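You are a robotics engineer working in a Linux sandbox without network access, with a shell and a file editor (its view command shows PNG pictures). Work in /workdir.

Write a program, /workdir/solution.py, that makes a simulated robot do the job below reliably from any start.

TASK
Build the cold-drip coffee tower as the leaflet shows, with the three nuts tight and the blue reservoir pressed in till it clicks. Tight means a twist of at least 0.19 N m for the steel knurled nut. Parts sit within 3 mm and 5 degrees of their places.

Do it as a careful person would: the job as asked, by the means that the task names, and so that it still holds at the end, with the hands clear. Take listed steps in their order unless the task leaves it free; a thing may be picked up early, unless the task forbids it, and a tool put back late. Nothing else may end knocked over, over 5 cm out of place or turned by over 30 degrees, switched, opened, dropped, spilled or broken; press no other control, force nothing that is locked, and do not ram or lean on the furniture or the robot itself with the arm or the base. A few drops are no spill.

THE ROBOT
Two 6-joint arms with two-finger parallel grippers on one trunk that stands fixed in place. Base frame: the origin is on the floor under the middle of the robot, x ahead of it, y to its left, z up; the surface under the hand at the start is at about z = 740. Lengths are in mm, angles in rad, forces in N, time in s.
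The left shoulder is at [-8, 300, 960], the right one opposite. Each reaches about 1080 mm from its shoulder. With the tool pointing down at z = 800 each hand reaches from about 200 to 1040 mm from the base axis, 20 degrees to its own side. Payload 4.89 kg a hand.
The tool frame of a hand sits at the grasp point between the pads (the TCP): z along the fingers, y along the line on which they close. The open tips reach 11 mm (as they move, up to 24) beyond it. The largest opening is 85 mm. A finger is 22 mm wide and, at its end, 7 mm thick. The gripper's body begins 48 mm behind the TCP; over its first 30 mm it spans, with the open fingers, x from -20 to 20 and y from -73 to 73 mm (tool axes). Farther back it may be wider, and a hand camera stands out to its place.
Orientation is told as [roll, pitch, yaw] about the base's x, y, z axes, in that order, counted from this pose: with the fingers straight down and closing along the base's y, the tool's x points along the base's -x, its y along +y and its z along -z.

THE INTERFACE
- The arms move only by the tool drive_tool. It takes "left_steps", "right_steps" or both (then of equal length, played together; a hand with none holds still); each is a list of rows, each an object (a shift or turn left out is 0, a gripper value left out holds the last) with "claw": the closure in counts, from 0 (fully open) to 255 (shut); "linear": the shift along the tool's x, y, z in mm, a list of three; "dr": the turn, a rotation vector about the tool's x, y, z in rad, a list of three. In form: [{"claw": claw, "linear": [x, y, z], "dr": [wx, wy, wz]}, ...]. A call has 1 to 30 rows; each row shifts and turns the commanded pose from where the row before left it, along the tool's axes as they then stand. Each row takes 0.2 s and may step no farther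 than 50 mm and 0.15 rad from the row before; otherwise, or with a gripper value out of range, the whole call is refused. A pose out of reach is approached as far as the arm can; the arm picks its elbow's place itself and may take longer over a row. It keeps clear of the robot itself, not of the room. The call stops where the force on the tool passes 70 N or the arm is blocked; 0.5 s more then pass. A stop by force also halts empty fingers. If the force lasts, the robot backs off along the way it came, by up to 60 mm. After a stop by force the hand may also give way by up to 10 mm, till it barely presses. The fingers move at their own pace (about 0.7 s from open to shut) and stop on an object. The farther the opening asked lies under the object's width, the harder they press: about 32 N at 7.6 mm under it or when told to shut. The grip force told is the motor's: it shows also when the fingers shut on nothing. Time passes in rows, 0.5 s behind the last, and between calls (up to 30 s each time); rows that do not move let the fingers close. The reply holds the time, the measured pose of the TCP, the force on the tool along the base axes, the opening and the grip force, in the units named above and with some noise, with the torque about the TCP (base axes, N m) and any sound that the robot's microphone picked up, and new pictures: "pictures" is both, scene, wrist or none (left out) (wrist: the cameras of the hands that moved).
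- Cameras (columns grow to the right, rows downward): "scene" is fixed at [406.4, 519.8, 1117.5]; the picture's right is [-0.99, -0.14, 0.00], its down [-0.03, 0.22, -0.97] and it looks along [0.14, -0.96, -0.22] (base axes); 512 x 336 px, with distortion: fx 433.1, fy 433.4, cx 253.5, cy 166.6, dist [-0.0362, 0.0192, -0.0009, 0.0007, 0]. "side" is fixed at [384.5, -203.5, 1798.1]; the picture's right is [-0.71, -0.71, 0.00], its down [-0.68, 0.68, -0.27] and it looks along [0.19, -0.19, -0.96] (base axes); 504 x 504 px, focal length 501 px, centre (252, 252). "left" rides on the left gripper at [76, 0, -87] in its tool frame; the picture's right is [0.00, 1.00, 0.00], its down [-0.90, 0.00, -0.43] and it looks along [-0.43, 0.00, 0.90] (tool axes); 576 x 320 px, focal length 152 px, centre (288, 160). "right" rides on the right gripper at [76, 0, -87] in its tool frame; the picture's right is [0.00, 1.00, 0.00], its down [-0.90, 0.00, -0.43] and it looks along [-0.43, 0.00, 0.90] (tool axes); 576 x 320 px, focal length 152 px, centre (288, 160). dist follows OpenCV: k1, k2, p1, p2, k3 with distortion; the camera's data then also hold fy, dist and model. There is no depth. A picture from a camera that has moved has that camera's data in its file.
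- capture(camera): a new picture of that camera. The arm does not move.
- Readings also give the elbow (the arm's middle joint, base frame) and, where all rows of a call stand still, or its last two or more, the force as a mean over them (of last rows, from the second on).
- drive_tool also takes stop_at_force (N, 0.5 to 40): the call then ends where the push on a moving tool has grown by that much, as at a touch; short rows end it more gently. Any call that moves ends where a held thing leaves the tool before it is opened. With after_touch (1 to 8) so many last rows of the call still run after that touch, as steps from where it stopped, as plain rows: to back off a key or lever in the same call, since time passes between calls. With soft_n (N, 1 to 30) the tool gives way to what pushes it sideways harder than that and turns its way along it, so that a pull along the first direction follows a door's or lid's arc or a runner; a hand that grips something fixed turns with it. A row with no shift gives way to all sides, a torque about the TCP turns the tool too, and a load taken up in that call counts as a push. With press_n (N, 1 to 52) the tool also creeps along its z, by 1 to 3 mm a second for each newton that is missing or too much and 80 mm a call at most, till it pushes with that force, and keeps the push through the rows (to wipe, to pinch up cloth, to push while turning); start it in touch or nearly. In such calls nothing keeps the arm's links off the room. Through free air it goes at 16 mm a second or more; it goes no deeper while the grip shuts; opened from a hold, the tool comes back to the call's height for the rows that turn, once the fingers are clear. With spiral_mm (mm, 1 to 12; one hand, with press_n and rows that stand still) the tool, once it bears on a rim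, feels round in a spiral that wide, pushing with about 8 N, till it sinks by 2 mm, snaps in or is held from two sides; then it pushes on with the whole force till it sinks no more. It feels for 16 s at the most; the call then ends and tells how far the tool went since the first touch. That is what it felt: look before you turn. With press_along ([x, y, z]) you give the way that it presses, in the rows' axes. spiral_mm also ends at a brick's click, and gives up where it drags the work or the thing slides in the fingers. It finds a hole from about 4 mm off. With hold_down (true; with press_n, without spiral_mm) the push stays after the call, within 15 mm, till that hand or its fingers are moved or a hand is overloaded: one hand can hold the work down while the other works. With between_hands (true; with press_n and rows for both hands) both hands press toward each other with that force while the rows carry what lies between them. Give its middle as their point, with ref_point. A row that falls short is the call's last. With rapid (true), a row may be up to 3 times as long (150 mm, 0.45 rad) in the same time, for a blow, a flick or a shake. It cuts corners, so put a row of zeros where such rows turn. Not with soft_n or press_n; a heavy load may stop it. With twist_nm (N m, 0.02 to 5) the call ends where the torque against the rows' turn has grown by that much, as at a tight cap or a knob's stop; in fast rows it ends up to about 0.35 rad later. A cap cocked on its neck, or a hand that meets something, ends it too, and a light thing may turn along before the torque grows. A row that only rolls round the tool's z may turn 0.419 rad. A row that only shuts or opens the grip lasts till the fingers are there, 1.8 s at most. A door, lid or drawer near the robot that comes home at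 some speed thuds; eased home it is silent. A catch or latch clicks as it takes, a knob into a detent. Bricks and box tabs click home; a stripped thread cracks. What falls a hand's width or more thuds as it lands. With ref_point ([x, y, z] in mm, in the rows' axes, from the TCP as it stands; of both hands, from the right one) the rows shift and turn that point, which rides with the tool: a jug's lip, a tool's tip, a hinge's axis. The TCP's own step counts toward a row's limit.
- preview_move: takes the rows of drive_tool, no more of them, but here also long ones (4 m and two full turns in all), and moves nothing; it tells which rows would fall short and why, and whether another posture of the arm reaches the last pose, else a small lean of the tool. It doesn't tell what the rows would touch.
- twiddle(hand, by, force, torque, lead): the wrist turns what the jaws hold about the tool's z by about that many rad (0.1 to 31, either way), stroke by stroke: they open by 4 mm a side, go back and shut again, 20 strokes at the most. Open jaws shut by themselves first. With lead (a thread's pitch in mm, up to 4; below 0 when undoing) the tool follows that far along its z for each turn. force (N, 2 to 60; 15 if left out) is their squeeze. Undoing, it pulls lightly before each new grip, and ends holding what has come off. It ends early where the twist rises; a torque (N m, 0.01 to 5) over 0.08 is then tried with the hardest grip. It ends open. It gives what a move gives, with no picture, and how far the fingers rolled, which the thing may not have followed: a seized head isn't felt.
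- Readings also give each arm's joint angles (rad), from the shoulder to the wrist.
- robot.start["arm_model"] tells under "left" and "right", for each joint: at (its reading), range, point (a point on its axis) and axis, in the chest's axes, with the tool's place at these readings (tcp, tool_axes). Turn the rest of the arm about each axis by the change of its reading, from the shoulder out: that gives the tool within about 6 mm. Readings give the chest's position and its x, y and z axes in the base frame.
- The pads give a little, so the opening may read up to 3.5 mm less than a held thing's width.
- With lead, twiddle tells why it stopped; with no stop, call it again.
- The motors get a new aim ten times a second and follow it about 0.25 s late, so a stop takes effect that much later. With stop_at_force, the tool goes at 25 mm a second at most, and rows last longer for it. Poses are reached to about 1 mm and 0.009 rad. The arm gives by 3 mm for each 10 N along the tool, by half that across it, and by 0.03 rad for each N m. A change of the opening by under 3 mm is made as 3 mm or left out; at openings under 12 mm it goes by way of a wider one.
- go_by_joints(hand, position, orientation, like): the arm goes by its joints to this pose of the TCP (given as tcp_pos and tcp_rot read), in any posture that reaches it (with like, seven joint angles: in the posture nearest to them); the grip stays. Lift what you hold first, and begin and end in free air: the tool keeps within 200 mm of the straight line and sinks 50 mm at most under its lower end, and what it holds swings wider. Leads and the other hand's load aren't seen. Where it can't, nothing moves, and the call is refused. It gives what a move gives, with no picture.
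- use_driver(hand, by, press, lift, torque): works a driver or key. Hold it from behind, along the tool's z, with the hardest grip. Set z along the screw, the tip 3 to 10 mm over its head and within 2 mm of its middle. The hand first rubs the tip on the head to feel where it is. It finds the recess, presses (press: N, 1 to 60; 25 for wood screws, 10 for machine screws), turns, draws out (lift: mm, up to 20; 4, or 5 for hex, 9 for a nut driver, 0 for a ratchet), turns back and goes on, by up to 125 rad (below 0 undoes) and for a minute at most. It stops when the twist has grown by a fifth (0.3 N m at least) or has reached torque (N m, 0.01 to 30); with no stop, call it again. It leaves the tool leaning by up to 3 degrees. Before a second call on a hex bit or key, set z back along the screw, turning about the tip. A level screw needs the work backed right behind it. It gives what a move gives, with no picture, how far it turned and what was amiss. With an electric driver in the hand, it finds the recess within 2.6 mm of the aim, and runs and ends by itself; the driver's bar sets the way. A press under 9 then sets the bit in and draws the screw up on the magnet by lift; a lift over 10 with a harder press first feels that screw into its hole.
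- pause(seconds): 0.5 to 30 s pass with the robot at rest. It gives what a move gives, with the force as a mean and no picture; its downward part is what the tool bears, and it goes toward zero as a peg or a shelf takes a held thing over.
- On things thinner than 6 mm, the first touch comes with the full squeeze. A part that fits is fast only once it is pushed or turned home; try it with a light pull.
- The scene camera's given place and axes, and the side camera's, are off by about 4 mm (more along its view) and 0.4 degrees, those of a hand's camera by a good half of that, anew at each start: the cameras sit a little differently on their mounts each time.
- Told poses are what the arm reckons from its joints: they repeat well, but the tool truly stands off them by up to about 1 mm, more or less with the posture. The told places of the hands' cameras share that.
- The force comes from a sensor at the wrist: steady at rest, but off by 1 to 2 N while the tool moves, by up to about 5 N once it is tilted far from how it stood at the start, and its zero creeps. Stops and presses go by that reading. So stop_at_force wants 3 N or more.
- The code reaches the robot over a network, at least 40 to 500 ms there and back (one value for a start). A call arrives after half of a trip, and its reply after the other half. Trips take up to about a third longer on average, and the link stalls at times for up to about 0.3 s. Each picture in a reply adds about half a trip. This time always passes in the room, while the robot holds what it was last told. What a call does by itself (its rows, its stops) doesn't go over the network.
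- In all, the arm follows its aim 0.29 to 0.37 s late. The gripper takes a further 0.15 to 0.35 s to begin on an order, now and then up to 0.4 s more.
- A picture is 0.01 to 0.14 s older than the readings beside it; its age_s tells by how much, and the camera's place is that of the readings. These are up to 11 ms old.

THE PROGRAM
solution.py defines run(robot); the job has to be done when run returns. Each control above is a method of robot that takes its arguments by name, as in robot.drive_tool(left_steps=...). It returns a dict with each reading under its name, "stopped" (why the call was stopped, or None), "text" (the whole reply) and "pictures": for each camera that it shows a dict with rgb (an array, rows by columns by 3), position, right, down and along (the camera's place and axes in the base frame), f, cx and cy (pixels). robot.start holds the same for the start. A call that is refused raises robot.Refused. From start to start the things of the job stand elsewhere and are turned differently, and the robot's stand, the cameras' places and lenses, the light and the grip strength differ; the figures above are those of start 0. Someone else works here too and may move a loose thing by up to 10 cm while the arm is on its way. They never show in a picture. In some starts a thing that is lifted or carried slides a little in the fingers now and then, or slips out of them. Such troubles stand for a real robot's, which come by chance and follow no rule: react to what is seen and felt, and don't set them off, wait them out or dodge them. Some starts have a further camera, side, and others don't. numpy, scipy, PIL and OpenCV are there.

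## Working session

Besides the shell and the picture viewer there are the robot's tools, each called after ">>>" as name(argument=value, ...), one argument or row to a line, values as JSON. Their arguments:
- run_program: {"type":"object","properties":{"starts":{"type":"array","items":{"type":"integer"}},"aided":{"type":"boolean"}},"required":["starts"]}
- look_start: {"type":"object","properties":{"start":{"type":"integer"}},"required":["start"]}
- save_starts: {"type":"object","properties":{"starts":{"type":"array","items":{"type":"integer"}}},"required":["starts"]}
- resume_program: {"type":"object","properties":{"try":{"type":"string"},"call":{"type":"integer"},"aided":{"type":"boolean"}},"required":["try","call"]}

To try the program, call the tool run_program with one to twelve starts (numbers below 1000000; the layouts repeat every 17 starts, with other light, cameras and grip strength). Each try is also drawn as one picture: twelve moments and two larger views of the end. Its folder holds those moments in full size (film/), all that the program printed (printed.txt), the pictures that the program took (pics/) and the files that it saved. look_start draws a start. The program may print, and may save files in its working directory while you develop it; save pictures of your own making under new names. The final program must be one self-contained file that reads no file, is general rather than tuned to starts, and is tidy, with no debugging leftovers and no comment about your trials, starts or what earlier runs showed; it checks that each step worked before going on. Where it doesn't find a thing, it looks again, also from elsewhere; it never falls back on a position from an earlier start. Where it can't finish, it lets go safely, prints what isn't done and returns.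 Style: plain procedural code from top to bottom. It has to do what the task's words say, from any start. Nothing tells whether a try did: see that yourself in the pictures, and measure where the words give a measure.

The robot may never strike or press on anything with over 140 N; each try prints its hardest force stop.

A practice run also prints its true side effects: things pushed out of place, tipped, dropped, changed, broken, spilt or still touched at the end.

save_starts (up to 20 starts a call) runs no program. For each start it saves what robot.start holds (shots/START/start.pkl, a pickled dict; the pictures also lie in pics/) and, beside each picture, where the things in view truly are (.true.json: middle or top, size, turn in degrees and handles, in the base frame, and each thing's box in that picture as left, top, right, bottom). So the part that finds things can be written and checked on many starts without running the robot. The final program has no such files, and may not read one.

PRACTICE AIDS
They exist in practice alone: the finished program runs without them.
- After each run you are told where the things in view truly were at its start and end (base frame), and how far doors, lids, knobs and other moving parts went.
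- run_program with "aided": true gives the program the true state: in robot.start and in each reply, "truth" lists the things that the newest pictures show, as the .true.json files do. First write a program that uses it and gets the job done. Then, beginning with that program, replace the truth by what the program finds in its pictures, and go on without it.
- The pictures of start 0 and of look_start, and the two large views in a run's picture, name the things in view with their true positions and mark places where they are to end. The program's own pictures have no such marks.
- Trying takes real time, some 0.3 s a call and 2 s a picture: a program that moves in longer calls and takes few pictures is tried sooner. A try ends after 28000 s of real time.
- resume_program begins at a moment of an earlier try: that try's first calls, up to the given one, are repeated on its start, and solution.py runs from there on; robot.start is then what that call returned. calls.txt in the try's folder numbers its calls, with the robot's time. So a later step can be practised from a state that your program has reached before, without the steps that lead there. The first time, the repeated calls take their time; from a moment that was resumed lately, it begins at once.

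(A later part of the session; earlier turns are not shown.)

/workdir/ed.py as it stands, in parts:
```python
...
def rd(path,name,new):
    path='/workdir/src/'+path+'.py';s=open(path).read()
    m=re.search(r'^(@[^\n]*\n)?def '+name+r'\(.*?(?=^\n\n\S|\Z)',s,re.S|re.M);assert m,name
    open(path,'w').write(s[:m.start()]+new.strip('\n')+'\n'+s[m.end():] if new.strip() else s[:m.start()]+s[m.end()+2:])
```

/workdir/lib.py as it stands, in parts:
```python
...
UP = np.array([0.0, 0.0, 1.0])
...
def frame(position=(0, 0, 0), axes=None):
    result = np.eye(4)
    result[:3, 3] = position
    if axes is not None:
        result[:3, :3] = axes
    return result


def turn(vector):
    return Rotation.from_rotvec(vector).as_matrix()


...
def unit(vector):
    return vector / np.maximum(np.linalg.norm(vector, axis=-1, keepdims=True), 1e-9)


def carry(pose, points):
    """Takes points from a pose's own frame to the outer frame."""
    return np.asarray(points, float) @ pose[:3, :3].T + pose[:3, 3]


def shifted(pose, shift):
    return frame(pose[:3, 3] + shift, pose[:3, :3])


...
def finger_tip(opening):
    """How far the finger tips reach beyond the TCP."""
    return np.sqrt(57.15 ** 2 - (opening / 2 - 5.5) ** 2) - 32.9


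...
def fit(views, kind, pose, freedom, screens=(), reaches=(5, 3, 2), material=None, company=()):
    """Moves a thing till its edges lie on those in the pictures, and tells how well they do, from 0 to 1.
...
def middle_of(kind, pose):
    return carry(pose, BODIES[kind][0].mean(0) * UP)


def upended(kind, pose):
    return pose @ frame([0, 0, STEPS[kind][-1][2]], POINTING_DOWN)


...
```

```bash
cd /workdir && cat src/40_world.py src/45_look.py src/50_plan.py
```

```text
# ---------------------------------------------------------------- what stands where

SAFE_HEIGHT = TABLE + 112
ROBOT_BODY = [block(frame([0, 0, 400]), (180, 600, 400)), block(frame([0, 0, 950]), (190, 250, 200))]


def built(job):
    """The base and what has been fitted to it, in that order."""
    return [thing for thing in job["things"] if thing.get("placed")]


def loose_things(job):
    return [thing for thing in others(job["things"], [job["held"]]) if not thing.get("placed")]


def loose_parts(job):
    return [thing for thing in loose_things(job) if thing["kind"] not in FURNITURE]


def missing(job):
    kinds = list(KIT)
    for thing in job["things"][1:]:
        kinds.remove(thing["kind"])
    return kinds


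def others(things, without):
    return [thing for thing in things if not any(thing is other for other in without)]


def forget(job, things):
    job["things"] = others(job["things"], things)


def bench_top(foot):
    return block(frame(foot + [150, 0, -100]), (510, 900, 100))


def room_solids(foot):
    """The walls, the leaflet, the next kit with its tall axle, and the robot's body."""
    leaflet = frame(foot + [LEAFLET_FOOT, -170, 0], turn([0, 0.465, 0])) @ frame([22, 0, 155])
    return ROBOT_BODY + [block(frame(foot + [0, WALL - 100, 260]), (2000, 100, 1000)),
                         block(frame(foot + [500, 0, 260]), (100, 2000, 1000)), block(leaflet, (22, 215, 160)),
                         block(shifted(leaflet, [0, 570, 0]), (22, 215, 160)), drum(frame(foot + [212, 159, 0]), 16, 0, 155)] \
        + [block(frame(foot + [NEIGHBOUR[0] + 260, NEIGHBOUR[1] + 300 + back, 0]), (260, 300, height))
           for back, height in ((0, 45), (60, 100), (140, 170))]


def surroundings(job, without=(), tight=False):
    """The solids round some things: those that may be passed closely, and those that are given more room."""
    firm, loose = [bench_top(job["home"])], room_solids(job["home"])
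    for thing in others(job["things"], without):
        if thing.get("placed") and thing["kind"] == "cylinder":
            firm.append(drum(thing["pose"], *STEPS["cylinder"][1], bore=CYLINDER_BORE))
        else:
            (firm if tight or thing.get("placed") or thing["kind"] in ("plate", "bar") else loose).extend(solids_for([thing]))
    return firm, loose


def solids_of(job):
    """What is kept clear of on the way: the room, the tower, and all the space that loose things may fill."""
    return room_solids(job["home"]) + [bench_top(job["home"] + (SAFE_HEIGHT - 14 - TABLE) * UP)] + solids_for(built(job))


def screens_of(job, thing):
    """What may hide a thing from the camera; the filter shows through the cylinder."""
    return solids_for(other for other in others(job["things"], [thing])
                      if (thing["kind"], other["kind"]) != ("filter", "cylinder") or not other.get("placed"))


def skin_points(kind):
    if kind not in STEPS:
        return CREASES[kind][::2, 0]
    return np.concatenate([radius * ring(radius, 9) + z * UP for radius, low, high in STEPS[kind]
                           for z in np.linspace(low, high, int((high - low) / 12) + 2)])


def loaded_balls(opening, kind=None, pose_in_tool=None):
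    """Balls that cover the hand and what it holds."""
    if kind is None:
        return hand_balls(round(opening))
    points = carry(pose_in_tool, skin_points(kind))
    return np.concatenate([hand_balls(round(opening)), np.c_[points, np.ones(len(points))]])


def carried_balls(job):
    held = job["held"]
    return loaded_balls(min(gap(job), 85), *([held["kind"], held["in_tool"]] if held else []))


def rise_to_safety(tool, balls):
    """How far the tool has to rise till all of it is above the loose things."""
    return max(SAFE_HEIGHT - (carry(tool, balls[:, :3])[:, 2] - balls[:, 3]).min(), 0)


# ---------------------------------------------------------------- looking

# Where the tool goes to see the whole bench: its place from the tower's foot, its yaw and its lean.
SURVEY = [(150, -185, 180, 0, -6), (70, -185, 160, 0, 0), (-20, -185, 160, 0, 0), (-110, -185, 160, 0, 0),
          (-180, -200, 150, 0, -22), (-180, -20, 150, 0, -22), (-140, 60, 160, 0, 0), (-20, 0, 290, 0, 0), (120, -20, 290, 0, 0)]
BENCH_SPOTS = [(-240, -320), (-40, -320), (160, -320), (-240, -130), (160, -130), (-200, 70), (160, 50), (-40, -140)]


def tower_pose(job):
    return job["things"][0]["pose"]


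def snap(job):
    return job["robot"].capture(camera="right")["pictures"]["right"]


def view_of(job, picture, opening):
    view = make_view(picture, job["mount"], opening)
    tell_materials(view, job["mat"], job.get("home"))
    return view


def look(job):
    job["view"] = view_of(job, snap(job), gap(job))
    return job["view"]


def find_tower(job):
    """Finds the base from high above, and gives the pictures taken for it."""
    pictures = []
    move(job, nudged(job, max(1080 - here(job)[2, 3], 0) * UP))
    for y in (-330, -180):
        for x in (480, 620, 760):
            move(job, frame([x, y, 1080], tool_axes(0, 0)), rest=2)
            pictures.append(snap(job))
        job["mount"] = find_mount(pictures)
        job["mat"] = mat_colour([make_view(picture, job["mount"], 85) for picture in pictures], (450, -560), (780, -250))
        floor = floor_grid((380, -480), (920, y + 330), CELL)
        found = search([view_of(job, picture, 85) for picture in pictures], ["tower"], floor, np.ones(floor.shape[:2]), [])
        if found and (found[0]["score"] > 0.75 or y > -330):
            job.update(things=[dict(found[0], placed=True)], home=found[0]["pose"][:3, 3])
            return pictures
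    raise Trouble("the base with its rods is not in sight")


def survey_pictures(job):
    pictures = []
    set_opening(job, 85)
    for x, y, z, yaw, lean in SURVEY:
        for higher in (0, 60, 140):
            goal = frame(job["home"] + [x, y, z + higher], tool_axes(yaw, lean))
            if clearance(goal, hand_balls(85), solids_of(job))[0] > 12:
                travel(job, goal, rest=2)
                pictures.append(snap(job))
                break
    return pictures


def search_area(job, views, low, high, doubted):
    """Seeks the doubted things, and those that are missing, between two corners on the table."""
    forget(job, doubted)
    floor = floor_grid(low, high, CELL)
    allowed = on_bench(job["home"], floor)
    job["things"] += search(views, missing(job), floor, allowed, job["things"], doubted)
    note("search", describe(job), missing(job))  # dev


def search_bench(job, views):
    foot = job["home"][:2]
    search_area(job, views, foot + [BENCH_FRONT, WALL], foot + [LEAFLET_FOOT + 20, 220], loose_things(job))


def survey(job):
    search_bench(job, [view_of(job, picture, 85) for picture in survey_pictures(job)])


def first_survey(job):
    """Learns the camera's mount, the light and the tower's exact place, and finds the parts."""
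    pictures = find_tower(job)
    pictures += survey_pictures(job)
    job["mount"] = find_mount(pictures)
    foot = job["home"][:2]
    job["mat"] = mat_colour([make_view(picture, job["mount"], 85) for picture in pictures], foot + [-300, -370], foot + [240, 85])
    views = [view_of(job, picture, 85) for picture in pictures]
    job["things"][0]["pose"] = fit(views, "tower", tower_pose(job), SLIDING, (), (5, 3, 2, 2))[0]
    search_bench(job, views)


def viewpoints(job, target, count):
    """Poses of the tool that show a point from close by and from different sides."""
    poses, rays, screens = [], [], solids_for(built(job))
    balls = carried_balls(job)
    for axes in (tool_axes(yaw, lean) for yaw in range(-150, 151, 30) for lean in (-20, 15, 40)):
        eye_height = rise_to_safety(frame(-axes @ CAMERA[:3, 3], axes), balls) + 2
        for across, down in ((0, -0.25), (-0.7, -0.2), (0.7, -0.2), (0, -0.6)):
            ray = unit(axes @ CAMERA[:3, :3] @ [across, down, 1])
            for farther in (0, 70) if ray[2] < -0.4 else ():
                distance = max((target[2] - eye_height) / ray[2], 120) + farther
                poses.append(frame(target - distance * ray - axes @ CAMERA[:3, 3], axes))
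                rays.append(distance * ray)
    poses, rays = np.array(poses), np.array(rays)
    hidden = np.min([first_hit(solid, target, target - rays, 8) for solid in screens], 0) < 1
    worth = np.where(clearance(poses, balls, solids_of(job), 14) > 12.5, 1.0, 0) * np.where(hidden, 50, 130) \
        / np.linalg.norm(rays, axis=1)
    joints, last, chosen, novelty = np.nan_to_num(joints_for(poses)), joints_for(here(job))[0], [], np.ones(len(poses))
    for _ in range(count):
        index = np.argmax(worth * novelty / (1 + 0.12 * np.abs(joints - np.nan_to_num(last)).max(1)))
        if worth[index] > 0:
            chosen.append(poses[index])
        novelty, last = np.minimum(novelty, np.linalg.norm(unit(rays) - unit(rays[index]), axis=1)), joints[index]
    return chosen


def look_around(job, target, count):
    if not job["held"]:
        set_opening(job, 85)
    views = []
    for pose in viewpoints(job, target, count):
        travel(job, pose, rest=2)
        views.append(look(job))
    return views


def search_near(job, spot, count=4):
    """Takes a close look round a spot, and seeks anew all that was thought to be there."""
    spot = np.array([spot[0], spot[1], TABLE + 25])
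    views = look_around(job, spot, count)
    doubted = [thing for thing in loose_parts(job) if np.linalg.norm((middle_of(thing["kind"], thing["pose"]) - spot)[:2]) < 70]
    known = len(job["things"]) - len(doubted)
    search_area(job, views, spot[:2] - 140, spot[:2] + 140, doubted)
    for thing in job["things"][known:]:
        thing["inspected"] = np.linalg.norm((middle_of(thing["kind"], thing["pose"]) - spot)[:2]) < 70


def find_missing(job, kinds):
    """Looks over the bench, and then into each part of it, till no thing of these kinds is missing."""
    if set(kinds) & set(missing(job)):
        survey(job)
    for spot in BENCH_SPOTS:
        if set(kinds) & set(missing(job)):
            search_near(job, job["home"][:2] + spot, 3)


def past_load(job, view):
    """The view without the part that the held thing takes up."""
    if not job["held"]:
        return view
    pose = view["pose"] @ np.linalg.inv(job["mount"]) @ job["held"]["in_tool"]
    return dict(view, open=view["open"] * (1 - covered_by(view, job["held"]["kind"], pose)))


def fit_tower(job, views, shift, angle, reaches):
    """The motion that lays all that is built on the pictures, and how well it does."""
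    base, *parts = built(job)
    stack = [thing for thing in parts if thing["kind"] in ("plate", "sleeve")]
    pose, score = fit([past_load(job, view) for view in views], "tower", base["pose"], np.diag([shift, shift, 0.7, 0.003, 0.003, angle]),
                      solids_for(others(parts, stack) + loose_things(job)), reaches, company=stack)
    note(f"  tower {score:.2f}", np.round(pose[:3, 3] - base["pose"][:3, 3], 1), np.round(turn_vector(pose[:3, :3] @ base["pose"][:3, :3].T), 3))  # dev
    return pose @ np.linalg.inv(base["pose"]), score


def shift_tower(job, motion):
    """Lets all that is built follow a motion, as far as that runs along the table."""
    old = tower_pose(job)
    middle = carry(motion @ old, 100 * UP)
    new = frame([*middle[:2], TABLE], turn(turn_vector(motion[:3, :3]) * UP) @ old[:3, :3])
    for thing in built(job):
        thing["pose"] = new @ np.linalg.inv(old) @ thing["pose"]


def measure_tower(job):
    """Looks at the tower from three sides to learn exactly how it stands, since its base can slide."""
    views = look_around(job, carry(tower_pose(job), 130 * UP), 3)
    motion, score = fit_tower(job, views, 4.0, 0.05, (6, 4, 2, 2))
    if score < 0.5:
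        floor = floor_grid(tower_pose(job)[:2, 3] - 130, tower_pose(job)[:2, 3] + 130, CELL)
        for found in search(views, ["tower"], floor, np.ones(floor.shape[:2]), []):
            pose = min(same_poses("tower", found["pose"]), key=lambda pose: apart(pose, tower_pose(job))[1])
            shift_tower(job, pose @ np.linalg.inv(tower_pose(job)))
        motion, score = fit_tower(job, views, 4.0, 0.05, (6, 4, 2, 2))
    if score < 0.4:
        raise Trouble("the tower cannot be made out")
    shift_tower(job, motion)
    return views


# ---------------------------------------------------------------- choosing grips

HANDLES = {"carafe": [0], "sleeve": [0], "cylinder": [1], "filter": [2, 0], "spreader": [1], "nut": [1], "dripper": [2],
           "reservoir": [1], "cover": [2, 1]}
LEANS = [sign * lean for lean in (0, 15, 30, 38, 46, 56, 70, 90, 110, 130, 150, 180) for sign in (1, -1)][1:-1]
WIDER_TO_TAKE, WIDER_IF_TIGHT, WIDER_TO_LET_GO = 13.0, 8.0, 6.0
LEAST_ROOM, AMPLE_ROOM = 5.0, 10.0


def pinch_faces(kind):
    """Where the pads can pinch a kind of thing: the width there, the points that they may touch, the tool's yaws."""
    if kind == "plate":
        x, z = np.meshgrid(np.arange(30, 56.5, 1.0), np.arange(0, 12.5, 1.0))
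        return [(28.0, np.c_[x.ravel(), 0 * x.ravel(), z.ravel()], (0, 180), [[x, 0, z] for x in (44, 50) for z in (8, 10, 12, 14)])]
    return [(2 * radius, np.outer(np.arange(low, high + 0.1, 0.5), UP), (0,),
             np.outer(np.linspace(high - 3.5, low + 5, int(np.ceil((high - low - 8.5) / 13)) + 1), UP))
            for radius, low, high in (STEPS[kind][index] for index in HANDLES[kind])]


def pad_places(kind, width, axes, spots):
    """Where the tool may stand for a pinch, each with what that costs: the pads' middles on a spot, or only their corners."""
    tip = finger_tip(width)
    for spot in spots:
        awkward = 0.1 * abs(spot[2] - 66) if kind == "sleeve" else 0.015 * spot[2]
        for side, depth in [(0, 5.5), (0, 9), (0, 15)] + {"carafe": [(-6, 15), (6, 15)], "filter": [(0, 3.5)]}.get(kind, []):
            yield spot - axes @ [side, 0, tip - depth], 0.12 * abs(depth - 15) + 0.1 * abs(side) + awkward
    if kind in STEPS and 0.4 < abs(axes[0, 2]) < 0.99:
        corners, across = np.array([[11, 0, tip], [-11, 0, tip]]) @ axes.T, np.sign(axes[0, 2]) * np.eye(3)[0]
        end = 2 if axes[2, 2] < 0 else STEPS[kind][-1][2] - 2
        yield end * UP - corners[np.argmax(corners[:, 2] * axes[2, 2])], 2.5
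        for spot in spots if width < 30 else ():
            yield spot + (width / 2 - 2) * across - corners[np.argmax(corners @ across)], 2.0 + 0.015 * spot[2]


@lru_cache(maxsize=None)
def grips_for(kind):
    """The ways to hold a kind of thing, as tool poses in its own frame, the best first."""
    grips = []
    for number, (width, face, yaws, spots) in enumerate(pinch_faces(kind)):
        tip, balls = finger_tip(width), hand_balls(round(width + 4))
        for yaw, lean in product(yaws, LEANS):
            tools = []
            for place, cost in pad_places(kind, width, tool_axes(yaw, lean), np.array(spots)):
                tool = frame(place, tool_axes(yaw, lean))
                local = carry(np.linalg.inv(tool), face)
                touched = local[(np.abs(local[:, 0]) < 10) & (local[:, 2] < tip - 1) & (local[:, 2] > tip - 36)]
                room = min((distance_to(solid, carry(tool, balls[:, :3])) - balls[:, 3]).min() for solid in SOLIDS[kind])
                if len(touched) > 8 and room > 1.2 and all(apart(tool, other)[0] > 1.5 for other in tools):
                    tools.append(tool)
                    cost += 0.025 * abs(lean) + 0.15 * max(20 - np.linalg.norm(np.ptp(touched, axis=0)), 0) + 2 * number
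                    grips.append({"tool": tool, "width": width, "lean": lean, "cost": cost})
    return sorted(grips, key=lambda grip: grip["cost"])


def same_poses(kind, pose):
    """The poses in which a thing looks the same as in this one."""
    poses = [spun(pose, angle) for angle in range(0, 360, 15 if kind in STEPS else 120)]
    if kind == "sleeve" and pose[2, 2] < 0.9:
        poses += [upended(kind, pose) for pose in poses]
    return np.array(poses)


def room_for(tools, opening, world):
    balls = hand_balls(round(min(opening, 85)))
    return np.minimum(clearance(tools, balls, world[0], AMPLE_ROOM - 3.5) + 3.5, clearance(tools, balls, world[1], AMPLE_ROOM))


def way_out(tool, back, rise):
    """Poses from the tool's pose on: first back along the fingers, then straight up."""
    drawn_back = shifted(tool, -back * tool[:3, 2])
    return [tool] + line(tool, drawn_back, 8)[:int(back)] + line(drawn_back, shifted(drawn_back, rise * UP), 10)


def best_hold(kind, pose, grip, wider, world, least_rise=0.0, skews=(0,)):
    """The best pose of the tool for this grip on a thing, with a clear way to it from above; None if there is none.

    With a skew (degrees) the fingers come at a slant to a lying thing, and swing it round as they shut."""
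    poses, width = same_poses(kind, pose), grip["width"]
    pads = (poses @ grip["tool"] @ [0, 0, finger_tip(width) - 6, 1])[:, :3]
    poses = np.array([spun(frame(pad), skew) @ shifted(same, -pad) for skew in skews for same, pad in zip(poses, pads)])
    tools = poses @ grip["tool"]
    joints = joints_for(tools)
    strain = 0.25 * np.abs(joints[:, 5]) + 0.6 * np.abs(joints[:, 4] - 1.5) + 4 * np.maximum(np.abs(joints[:, 5]) - 2.6, 0) \
        + 0.1 * np.abs(np.repeat(skews, len(pads)))
    tips = tools @ np.array([[x, y * (width + wider + 14) / 2, finger_tip(width), 1] for x in (-11, 11) for y in (-1, 1)]).T
    likely, rooms = (tools[:, 2, 2] < 0.3) & (tips[:, 2].min(1) > TABLE) & ~np.isnan(strain), np.full(len(tools), -99.0)
    rooms[likely] = room_for(tools[likely], width + wider, world)
    opening, best = min(width + wider, 85), None
    for index in np.argsort(np.nan_to_num(strain, nan=99) - rooms)[:5]:
        if rooms[index] < LEAST_ROOM or (best and best["worth"] >= rooms[index] - strain[index]):
            break
        tool = tools[index]
        rise = max(rise_to_safety(tool, loaded_balls(width, kind, np.linalg.inv(grip["tool"]))), least_rise)
        for back in (0, 30):
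            way = way_out(tool, back, rise)
            if clearance(way, hand_balls(round(opening)), solids_at(kind, pose)).min() > 1.0:
                room = min(room_for(way, opening, world).min(), room_for(way_out(tool, 0, rise), width, world).min())
                if room >= LEAST_ROOM and (not best or room - strain[index] > best["worth"]):
                    best = {"pose": poses[index], "opening": opening, "back": back, "rise": rise, "room": room,
                            "worth": room - strain[index]}
                break
    return best


def plan_move(grips, take, put):
    """The best of these grips that works at both ends of a move. Each end gives the hold for a grip, or None."""
    best = None
    for grip in grips:
        if best and grip["cost"] > best["grip"]["cost"] + 0.5 * (2 * AMPLE_ROOM - best["take"]["room"] - best["put"]["room"]):
            break
        end = put(grip)
        start = end and (not best or end["worth"] + AMPLE_ROOM - grip["cost"] > best["worth"]) and take(grip)
        if start and (not best or start["worth"] + end["worth"] - grip["cost"] > best["worth"]):
            best = {"grip": grip, "take": start, "put": end, "worth": start["worth"] + end["worth"] - grip["cost"]}
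    return best


def holds_at(kind, pose, wider, world, least_rise=0.0, skews=(0,)):
    """A function that gives the best hold of each grip on a thing at this pose, and remembers it."""
    known, tilt = {}, np.degrees(np.arccos(np.clip(pose[2, 2], -1, 1)))

    def hold(grip):
        if id(grip) not in known:
            hopeless = kind != "sleeve" and abs(abs(grip["lean"]) - tilt) > 100
            known[id(grip)] = None if hopeless else best_hold(kind, pose, grip, wider, world, least_rise, skews)
        return known[id(grip)]
    return hold
```

```bash
cd /workdir && cat thand.py thand2.py && diff <(sed -n '/^def see_in_hand/,/^def upright_at/p' src_017/60_act.py) /dev/null; cat dev_hooks.py dev_main.py ed.py mk
```

```text
from rp import *
C=pickle.load(open('handcases.pkl','rb'));part=int(sys.argv[1]);R=[]
rng=np.random.default_rng(part)
for i,(run,n,k,lean,ok) in enumerate(C):
    if i%2!=part: continue
    d=load(run,n);j=d['job'];h=j['held'];T=d['tool'];v=dict(d['view'],pose=T@j['mount']);y=T[:3,1]
    pads=L.carry(T,[0,0,L.finger_tip(h['grip']['width'])-8])
    def feats(prior):
        o=[]
        for p,s in L.held_poses(dict(h,in_tool=np.linalg.inv(T)@prior),T,v,1.0 if 1 else .4):
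            N=L.in_sight(v,L.outline(k,p,v['pose'][:3,3])[0],[]).sum()
            o.append((p,s,L.colour_match([v],k,p,[]),N))
        return o
    p0=T@h['in_tool'];F=feats(p0);tests=[('none',0,p0,F)]
    if ok is not False:
        base=F[0][0];way=L.unit(-L.UP+y*y[2])
        a=rng.choice([3,6,10,18,27] if k in('sleeve','carafe','cylinder','reservoir') else [3,6,10]);q=L.shifted(base,-a*way);tests.append(('slide',a,q,feats(q)))
        a=rng.choice([-.25,-.12,.12,.25]);q=L.frame(pads,L.turn(a*y))@L.shifted(base,-pads);tests.append(('swing',a,q,feats(q)))
    R.append(dict(run=run,n=n,kind=k,lean=lean,ok=ok,tests=tests,pads=pads,y=y,low=float(L.carry(np.linalg.inv(p0),pads)[2])))
pickle.dump(R,open(f'thand{part}.pkl','wb'))
from viz import *
import collections
R=sum((pickle.load(open(f'thand{p}.pkl','rb')) for p in (0,1)),[])
def foot_err(k,a,b): return L.differs(k,a,b)
def decide(r,prior,F,P):
    k=r['kind'];cw=0 if L.MADE_OF[k] in L.PALE else P['cw']
    b=P['b']*max(s+cw*c for p,s,c,N in F);E=np.array([N*(s+cw*c-b) for p,s,c,N in F])/(F[0][3]+30)
    ang=np.array([L.apart(p,F[0][0])[1] for p,*_ in F]);dist=np.array([np.linalg.norm(L.carry(p@np.linalg.inv(F[0][0]),r['pads'])-r['pads']) for p,*_ in F])
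    E[1:]-=(P['m']+P['ma']*np.minimum(ang,P.get('cap',.35))+P['md']*np.minimum(dist,30))[1:]
    return int(np.argmax(E)),E
def evaluate(P,verbose=False):
    S=collections.defaultdict(lambda:[0,0]);fa=[]
    for r in R:
        if r['ok'] is False:
            if verbose:
                _,_,p,F=r['tests'][0];i,E=decide(r,p,F,P);fa.append(f"real {r['run'][2:]}:{r['n']} {r['kind'][:3]} d{np.round(F[i][0][:3,3]-p[:3,3])} a{L.apart(F[i][0],p)[1]:.2f} +{10*(E[i]-E[0]):.1f}")
            continue
        base=r['tests'][0][3][0][0];k=r['kind'][:3]
        if k=='sle' and r['low']<48: k='low'
        for what,a,prior,F in r['tests']:
            i,E=decide(r,prior,F,P);e=foot_err(r['kind'],F[i][0],base);bad=e>3
            S[k,what][0]+=bad;S[k,what][1]+=1
            if bad and what=='none': fa.append(f"FA {r['run'][2:]}:{r['n']} {k} e{e:.1f} a{L.apart(F[i][0],base)[1]:.2f} +{10*(E[i]-E[0]):.1f}")
    print(P,' '.join(f"{k}:"+'/'.join(str(S[k,w][0]) for w in('none','slide','swing'))+f"({S[k,'none'][1]})" for k in sorted({k for k,_ in S})))
    if verbose: print('; '.join(fa))
if __name__=='__main__':
  for P in eval(sys.argv[1]): evaluate(P,len(sys.argv)>2)
1,27d0
< def see_in_hand(job, views, doubt=0.4):
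<     """Corrects how the held thing sits between the fingers, where it may have slid or swung."""
<     check_grip(job)
<     held, tool = job["held"], here(job)
<     kind, pose, (x, y, z) = held["kind"], tool @ held["in_tool"], tool[:3, :3].T
<     pads, views = carry(tool, [0, 0, finger_tip(gap(job)) - 8]), [dict(view, pose=tool @ job["mount"]) for view in views]
< 
<     def fitted(guess, shift, angle, reaches, slide=np.zeros(3)):
<         lever = pads - middle_of(kind, guess)
<         freedom = [np.r_[way, 0, 0, 0] for way in (shift * x, 0.15 * y, shift * z, slide)] \
<             + [np.r_[np.cross(lever, axis), axis] for axis in (angle * y, 0.002 * x, 0.002 * z)]
<         result, score = fit(views, kind, guess, np.array(freedom), (), reaches)
<         return result, score + (0 if MADE_OF[kind] in PALE else 0.3 * colour_match(views, kind, result, []))
< 
<     swing = 0.015 if kind == "sleeve" else 0.005
<     steady, score = fitted(pose, 0.6 * doubt, swing * doubt, (3, 2, 2))
<     ways = [unit(way - y * (way @ y)) for way in [-UP] + [sign * pose[:3, 2] for sign in (-1, 1) if pose[2, 2] < 0.9]]
<     rivals = [fitted(shifted(pose, length * way), 0.5, 1.5 * swing, (3, 2, 2), 1.5 * way) for way in ways for length in range(2, 21, 3)]
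<     for angle in (-0.3, -0.12, 0, 0.12, 0.3):
<         swung, swung_score = fitted(frame(pads, turn(angle * y)) @ shifted(pose, -pads), 0.7, 0.05, (5, 3, 2))
<         rivals.append((swung, swung_score - 0.1 * (MADE_OF[kind] in PALE)))
<     slid, slid_score = max(rivals, key=lambda result: result[1])
<     note(f"  in hand {score:.2f} {slid_score:.2f}", np.round(steady[:3, 3] - pose[:3, 3], 1), *([np.round(slid[:3, 3] - pose[:3, 3], 1), np.round(turn_vector(slid[:3, :3] @ pose[:3, :3].T) @ y, 3)] * int(slid_score > score + 0.05)))  # dev
<     held["in_tool"] = np.linalg.inv(tool) @ (slid if slid_score > score + 0.1 else steady)
< 
< 
< def upright_at(job, seat):


import pickle as _pk, os as _os
_DEV={'log':None,'n':0}
def note(*a):
    if _DEV['log']: print(*a,file=_DEV['log'],flush=True)
def describe(job):
    return ' '.join(f"{t['kind'][:3]}{t['score']:.2f}"+(f"t{np.degrees(np.arccos(min(t['pose'][2,2],1))):.0f}" if t['pose'][2,2]<.999 else '') for t in job['things'] if not t.get('placed'))
def extra(job):
    return ' | '.join(l for l in job['reply']['text'].split('\n') if not any(w in l for w in ('tcp','left_','elbow','chest','joint','_force','time')))
def true_offset(job,thing):
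    T=[t for t in getattr(job['robot'],'truth',[]) if thing['kind'] in t['name'].replace('reservoir cover','cover')]
    if not T: return ''
    t=min(T,key=lambda t:np.linalg.norm(np.r_[t['centre'][:2],t['foot_top_z'][0]]-thing['pose'][:3,3]))
    return f"TRUE {np.round(np.r_[t['centre'][:2],t['foot_top_z'][0]]-thing['pose'][:3,3],1)} t{t['tilt']}"
def dev_trouble(job):
    _DEV['troubles']=_DEV.get('troubles',0)+1
    if _DEV['troubles']>_DEV.get('most',9) or job['reply']['time']>_DEV.get('until',2700): raise SystemExit('dev abort')
def dev_drop(job,hold):
    if _DEV.get('drop'): _DEV['drop'](job,hold)


class _Spy:
    def __init__(s,r): s.r=r;s.start=r.start;s.Refused=r.Refused;s.calls=0;s.truth={}
    def __getattr__(s,n):
        f=getattr(s.r,n)
        def g(**k):
            s.calls+=1;o=f(**k)
            if 'truth' in o: s.truth=o['truth']
            return o
        return g
def _state(job):
    return _pk.loads(_pk.dumps({k:([{a:b for a,b in t.items() if a!='all'} for t in v] if k=='things' else v) for k,v in job.items() if k not in('robot','reply','held','view')}))
_run,_snap,_do=run,snap,do_step
_PICS=[]
def snap(job):
    p=_snap(job);h=job['held']
    _pk.dump(dict(pic=p,tool=here(job),gap=gap(job),state=_state(job),held=[t is h for t in job['things']].index(True) if h else None,truth=job['robot'].truth,call=job['robot'].calls),open(f"p{_DEV['n']:03d}.pkl",'wb'));_DEV['n']+=1
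    if len(job['things'])>1: note(f"  pic {_DEV['n']-1}")
    return p
def do_step(job,step):
    i=[s is step for s in LEAFLET].index(True)
    _pk.dump(_state(job),open(f'state{i}.pkl','wb'));note(f"== step {i} call {job['robot'].calls}")
    _do(job,step)
def run(robot):
    try: _run2(robot)
    except BaseException as e:
        import traceback;note('CRASH',traceback.format_exc()[-900:]);print('CRASH',repr(e)[:150])
def _run2(robot):
    np.set_printoptions(precision=3,suppress=True,linewidth=200)
    _DEV['log']=open('log.txt','w');spy=_Spy(robot)
    cfg=eval(open('/workdir/resume.txt').read() or 'None') if _os.path.exists('/workdir/resume.txt') else None
    import builtins
    global print
    def print(*a,**k):
        builtins.print(*a,**k)
        if 'file' not in k: builtins.print('!!',*a,file=_DEV['log'],flush=True)
    if not cfg: return _run(spy)
    folder,first,last,calls=cfg;spy.calls=calls
    job=_pk.load(open(f'/workdir/runs/{folder}/state{first}.pkl','rb'));job.update(robot=spy,reply=robot.start,held=None);job.setdefault("aim",here(job));job.setdefault("heard","")
    for step in LEAFLET[first:last+1]: do_step(job,step)
import re
def sub(path,old,new,count=1):
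    path='/workdir/src/'+path+'.py';s=open(path).read();assert old in s,(path,old[:60]);open(path,'w').write(s.replace(old,new,count))
def rd(path,name,new):
    path='/workdir/src/'+path+'.py';s=open(path).read()
    m=re.search(r'^(@[^\n]*\n)?def '+name+r'\(.*?(?=^\n\n\S|\Z)',s,re.S|re.M);assert m,name
    open(path,'w').write(s[:m.start()]+new.strip('\n')+'\n'+s[m.end():] if new.strip() else s[:m.start()]+s[m.end()+2:])
#!/bin/bash
# usage: ./mk [dev_main.py] -> solution.py (with dev lines); ./mk final -> clean
cd /workdir; cat src/*.py dev_hooks.py > lib.py
if [ "$1" = final ]; then cat src/*.py | grep -v '  # dev$' > solution.py
elif [ -n "$1" ]; then cat lib.py "$1" > solution.py; else cp lib.py solution.py; fi
python3 -m py_compile solution.py
```

```bash
cd /workdir && cat mkhand.py tflip2.py rp.py lg; ls runs | tail -30
```

```text
from rp import *
import glob,os
out=[]
for run in sorted(os.listdir('runs')):
    if run[:3] not in('016','017'): continue
    last=None
    for f in sorted(glob.glob(f'runs/{run}/p*.pkl')):
        d=pickle.load(open(f,'rb'));n=int(f[-7:-4])
        if d['held'] is None or not d['truth']: last=None;continue
        h=d['state']['things'][d['held']];pose=d['tool']@h['in_tool'];k=h['kind']
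        last=(last or 0)+1
        if last>3: continue
        T=[t for t in d['truth'] if k in t['name'].replace('reservoir cover','cover')]
        c=L.carry(pose,[0,0,(L.STEPS[k][-1][2] if k in L.STEPS else 12)/2]);ok=None
        if T and k!='plate':
            t=min(T,key=lambda t:np.linalg.norm(np.array(t['centre'])-c));off=np.array(t['centre'])-c;tilt=np.degrees(np.arccos(min(1,pose[2,2])))
            dt=abs(tilt-t['tilt']); dt=min(dt,abs(180-tilt-t['tilt'])) if k=='sleeve' else dt
            ok=bool(np.linalg.norm(off)<2.6 and dt<2.6) if np.linalg.norm(off)<40 else None
        out.append((run,n,k,h['grip']['lean'],ok))
pickle.dump(out,open('handcases.pkl','wb'))
import collections;print(collections.Counter((o[2],o[4]) for o in out))
from rp import *
def pair(V,j,t):
    k=t['kind'];S=L.screens_of(j,t);up=L.upended(k,t['pose']);up=L.shifted(up,(L.lowest(k,t['pose'])-L.lowest(k,up))*L.UP)
    V=L.best_views(V,k,t['pose']);r=[]
    for g in (t['pose'],up):
        p,s=L.fit(V,k,g,L.SLIDING,S);r.append(s+.5*L.colour_match(V,k,p,S))
    return r[0]-r[1]
import re,collections
D=collections.defaultdict(list)
for s in (0,1,2,3,4,5,6,8,10,11,14):
    run=f'017_start{s}';n=int(re.search(r'pic (\d+)',open(f'runs/{run}/log.txt').read()).group(1))
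    j=load(run,n)['job'];V=[L.view_of(j,pickle.load(open(f'runs/{run}/p{i:03d}.pkl','rb'))['pic'],85) for i in range(12)]
    for t in j['things']:
        if t['kind'] in('nut','spreader','cover','cylinder','filter','dripper') and t['pose'][2,2]>.999: D[t['kind']].append(round(pair(V,j,t),2))
for k in D: print(k,sorted(map(float,D[k])))
for ns,n in (((130,131,132,133),134),((143,144,145,146,147,148,149,150,151),152),((152,153,154,155),156)):
    j=load('017_start11',n)['job'];V=[load('017_start11',i)['view'] for i in ns]
    print([(np.round(t['pose'][:2,3]),round(pair(V,j,t),2)) for t in j['things'] if t['kind']=='nut' and t['pose'][2,2]>.999])
from viz import *
def load(run,n):
    d=pickle.load(open(f'/workdir/runs/{run}/p{n:03d}.pkl','rb'));j=d['state']
    if int(run[:3])<18 and 'mat' in j: j['mat']=(j['mat']+4)*np.exp([.175,.186,.179])-4
    j['held']=j['things'][d['held']] if d['held'] is not None else None
    if j['held']: j['held']['pose']=d['tool']@j['held']['in_tool']
    d['view']=L.view_of(j,d['pic'],d['gap']);d['job']=j
    return d
def crop(view,things,box=(168,60,408,260),k=2.6,gain=1.5,screens=True):
    x0,y0,x1,y1=box;im=cv2.convertScaleAbs(cv2.resize(view['rgb'][y0:y1,x0:x1,::-1].copy(),None,fx=k,fy=k,interpolation=cv2.INTER_CUBIC),alpha=gain)
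    for t in things:
        P=L.outline(t['kind'],t['pose'],view['pose'][:3,3])[0];P=P[L.in_sight(view,P,L.solids_for([o for o in things if o is not t]))]
        for q in (L.project(view,P)-[x0,y0]+.5)*k-.5: cv2.circle(im,(int(q[0]*8),int(q[1]*8)),6,(0,255,0),-1,cv2.LINE_AA,3)
    return im
def show(run,ns,cols=2,**k):
    ims=[]
    for n in ns:
        d=load(run,n);ims.append(crop(d['view'],[t for t in d['job']['things']],**k));cv2.putText(ims[-1],str(n),(3,14),0,.5,(255,255,0),1)
    sheet(ims,cols)
if __name__=='__main__': show(sys.argv[1],list(map(int,sys.argv[2:])))
#!/bin/bash
# lg run from to [width] -> compact log of steps; V=1 keeps the feel lines
awk -v a=$2 -v b=$3 'BEGIN{s=-1} /^== step/{s=$3} s>=a&&s<=b' runs/$1/log.txt | { [ -n "$V" ] && cat || grep -v '^  feel'; } | sed 's/stopped in row/S/; s/(right hand)//; s/; the commanded.*//; s/  */ /g; s/\[ /[/g; s/ \]/]/g; s/\.\]/]/g; s/-0\. /0 /g; s/\([0-9]\)\. /\1 /g; s/\b0\./\./g; s/ poke //; s/in hand/ih/; s/ down /d/;s/confirm/cf/;s/tower/tw/' | tr '\n' ';' | sed 's/== step/\n#/g; s/; pic / p/g' | cut -c1-${4:-1500}; echo
007_start15
007_start16
008_start0
009_start0
010_start0
011_start12
012_start12
012_start7
013_start12
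014_start12
014_start15
014_start7
014_start9
015_start12
016_start12
016_start15
016_start7
016_start9
017_start0
017_start1
017_start10
017_start11
017_start13
017_start14
017_start2
017_start3
017_start4
017_start5
017_start6
017_start8
```

```bash
cd /workdir && cat tflip.py && python3 - <<'E'
from ed import *
rd('60_act','held_poses','''
def held_poses(held, tool, views, doubt):
    """The poses that a held thing may have, fitted to the views: as last seen, as first gripped, then slid, swung and upended."""
    kind, pose, (x, y, z) = held["kind"], tool @ held["in_tool"], tool[:3, :3].T
    pads = carry(tool, [0, 0, finger_tip(held["grip"]["width"]) - 8])

    def fitted(guess, shift, angle, reaches, slide=np.zeros(3)):
        lever = pads - middle_of(kind, guess)
        freedom = [np.r_[way, 0, 0, 0] for way in (shift * x, 0.15 * y, shift * z, slide)] \\
            + [np.r_[np.cross(lever, axis), axis] for axis in (angle * y, 0.002 * x, 0.002 * z)]
        return fit(views, kind, guess, np.array(freedom), (), reaches)

    swing = 0.015 if kind == "sleeve" else 0.005
    yield fitted(pose, 0.6 * doubt, swing * doubt, (3, 2, 2))
    yield fitted(tool @ held["gripped"], 0.6 * doubt, swing * doubt, (3, 2, 2))
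    for way in [-UP] + [sign * pose[:3, 2] for sign in (-1, 1) if pose[2, 2] < 0.9]:
        way = unit(way - y * (way @ y))
        for length in range(2, 33, 3):
            yield fitted(shifted(pose, length * way), 0.5, 1.5 * swing, (3, 2, 2), 1.5 * way)
    for angle in (-0.3, -0.18, -0.08, 0, 0.08, 0.18, 0.3):
        yield fitted(frame(pads, turn(angle * y)) @ shifted(pose, -pads), 0.7, 0.04, (4, 3, 2))
    if kind == "nut":
        yield fitted(upended(kind, pose), 0.7, swing, (3, 2, 2))
''')
E
./mk && time python3 tflip2.py; time python3 tflip.py | cut -c1-900
```

```text
from rp import *
import glob,os,re
# upright vs upended scores for nuts in close views
for run in sys.argv[1:]:
    txt=open(f'runs/{run}/log.txt').read();o=[]
    for m in re.finditer(r'nut (?:final|park) [^\n]*tilt (\d+)[^\n]*\n(?:  feel[^\n]*\n)*  pic (\d+)\n  confirm[^\n]*\n(?:  feel[^\n]*\n)*  pic (\d+)',txt):
        ds=[load(run,int(m.group(k))) for k in (2,3)];j=ds[1]['job'];T=ds[1]['tool']
        t=min((t for t in j['things'] if t['kind']=='nut' and not t.get('placed')),key=lambda t:np.linalg.norm((t['pose'][:3,3]-T[:3,3])[:2]))
        tr=[x['tilt'] for x in ds[1]['truth'] if 'nut' in x['name'] and np.linalg.norm(np.array(x['centre'])-L.middle_of('nut',t['pose']))<15]
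        S=L.screens_of(j,t);V=[d['view'] for d in ds]
        up=L.upended('nut',t['pose']);up=L.shifted(up,(L.lowest('nut',t['pose'])-L.lowest('nut',up))*L.UP)
        a=L.fit(V,'nut',t['pose'],L.SLIDING,S,(4,3,2));b=L.fit(V,'nut',up,L.SLIDING,S,(4,3,2))
        o.append(f"{m.group(1)}>{tr} {a[1]:.2f}/{b[1]:.2f}")
    print(run,'; '.join(o))
spreader [0.04, 0.09, 0.11, 0.11, 0.15, 0.16, 0.18, 0.2, 0.23, 0.24, 0.29]
dripper [0.41, 0.42, 0.43, 0.43, 0.46, 0.53, 0.53, 0.54, 0.55, 0.58]
cover [0.37, 0.39, 0.41, 0.42, 0.43, 0.43, 0.47, 0.47, 0.48, 0.5, 0.51]
cylinder [0.24, 0.29, 0.3, 0.33, 0.36, 0.38, 0.39, 0.39, 0.4, 0.4, 0.4]
filter [0.52, 0.56, 0.56, 0.57, 0.59, 0.63, 0.69, 0.69, 0.71, 0.77, 0.84]
nut [0.08, 0.15, 0.16, 0.16, 0.16, 0.17, 0.18, 0.19, 0.19, 0.19, 0.2, 0.2, 0.2, 0.22, 0.23, 0.25, 0.25, 0.25, 0.26, 0.28, 0.28, 0.28, 0.28, 0.29, 0.29, 0.3, 0.31, 0.31, 0.33, 0.33, 0.34, 0.35]
[(array([ 484., -507.]), np.float64(0.45)), (array([ 486., -140.]), np.float64(0.52)), (array([ 562., -346.]), np.float64(-0.17))]
[(array([ 484., -507.]), np.float64(0.39)), (array([ 560., -353.]), np.float64(-0.16))]
[(array([ 484., -507.]), np.float64(0.43)), (array([ 558., -353.]), np.float64(-0.03))]
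real	0m26.821s
user	0m25.837s
sys	0m0.702s

real	0m0.723s
user	0m0.813s
sys	0m0.077s
```

```bash
cd /workdir && sed -e "s/nut/spreader/g" tflip.py > tflip3.py && python3 tflip3.py $(ls runs | grep -E '^01[67]') | tr '\n' ' ' | sed 's/_start/:/g'; echo; python3 tflip.py $(ls runs | grep -E '^01[67]') | tr '\n' ' '| sed 's/_start/:/g'
```

```text
016:12  016:15  016:7  016:9  017:0 0>[0] 0.73/0.55 017:1 0>[0] 0.79/0.48 017:10 0>[0] 0.72/0.46 017:11 0>[0] 0.77/0.56 017:13  017:14 0>[0] 0.73/0.57 017:2  017:3  017:4 0>[0] 0.83/0.49 017:5 0>[0] 0.72/0.65; 0>[0] 0.64/0.41 017:6  017:8  
016:12  016:15  016:7  016:9  017:0 0>[0] 0.60/0.38; 0>[] 0.61/0.38; 0>[0] 0.72/0.37; 0>[0] 0.57/0.34 017:1 0>[] 0.63/0.45; 0>[] 0.36/0.23; 0>[0] 0.67/0.40; 0>[0] 0.66/0.38; 0>[0] 0.65/0.42 017:10 0>[0] 0.67/0.40; 0>[] 0.62/0.33; 0>[] 0.64/0.34; 0>[0] 0.71/0.52; 0>[0] 0.69/0.45 017:11 0>[0] 0.59/0.40; 0>[] 0.68/0.55; 0>[180] 0.61/0.64; 0>[180] 0.58/0.62; 0>[0] 0.63/0.27; 90>[] 0.63/0.50; 90>[] 0.56/0.36; 0>[] 0.64/0.41; 62>[] 0.64/0.42; 90>[] 0.67/0.35; 90>[] 0.57/0.41; 0>[] 0.63/0.44; 0>[] 0.64/0.43 017:13  017:14 0>[] 0.67/0.48; 0>[0] 0.52/0.27; 0>[0] 0.63/0.49; 0>[0] 0.59/0.30; 0>[0] 0.65/0.45 017:2  017:3  017:4 0>[0] 0.68/0.46; 0>[0] 0.62/0.33; 0>[] 0.66/0.46; 0>[] 0.65/0.43 017:5 0>[] 0.56/0.36; 0>[0] 0.58/0.36; 0>[0] 0.59/0.33 017:6  017:8  
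```

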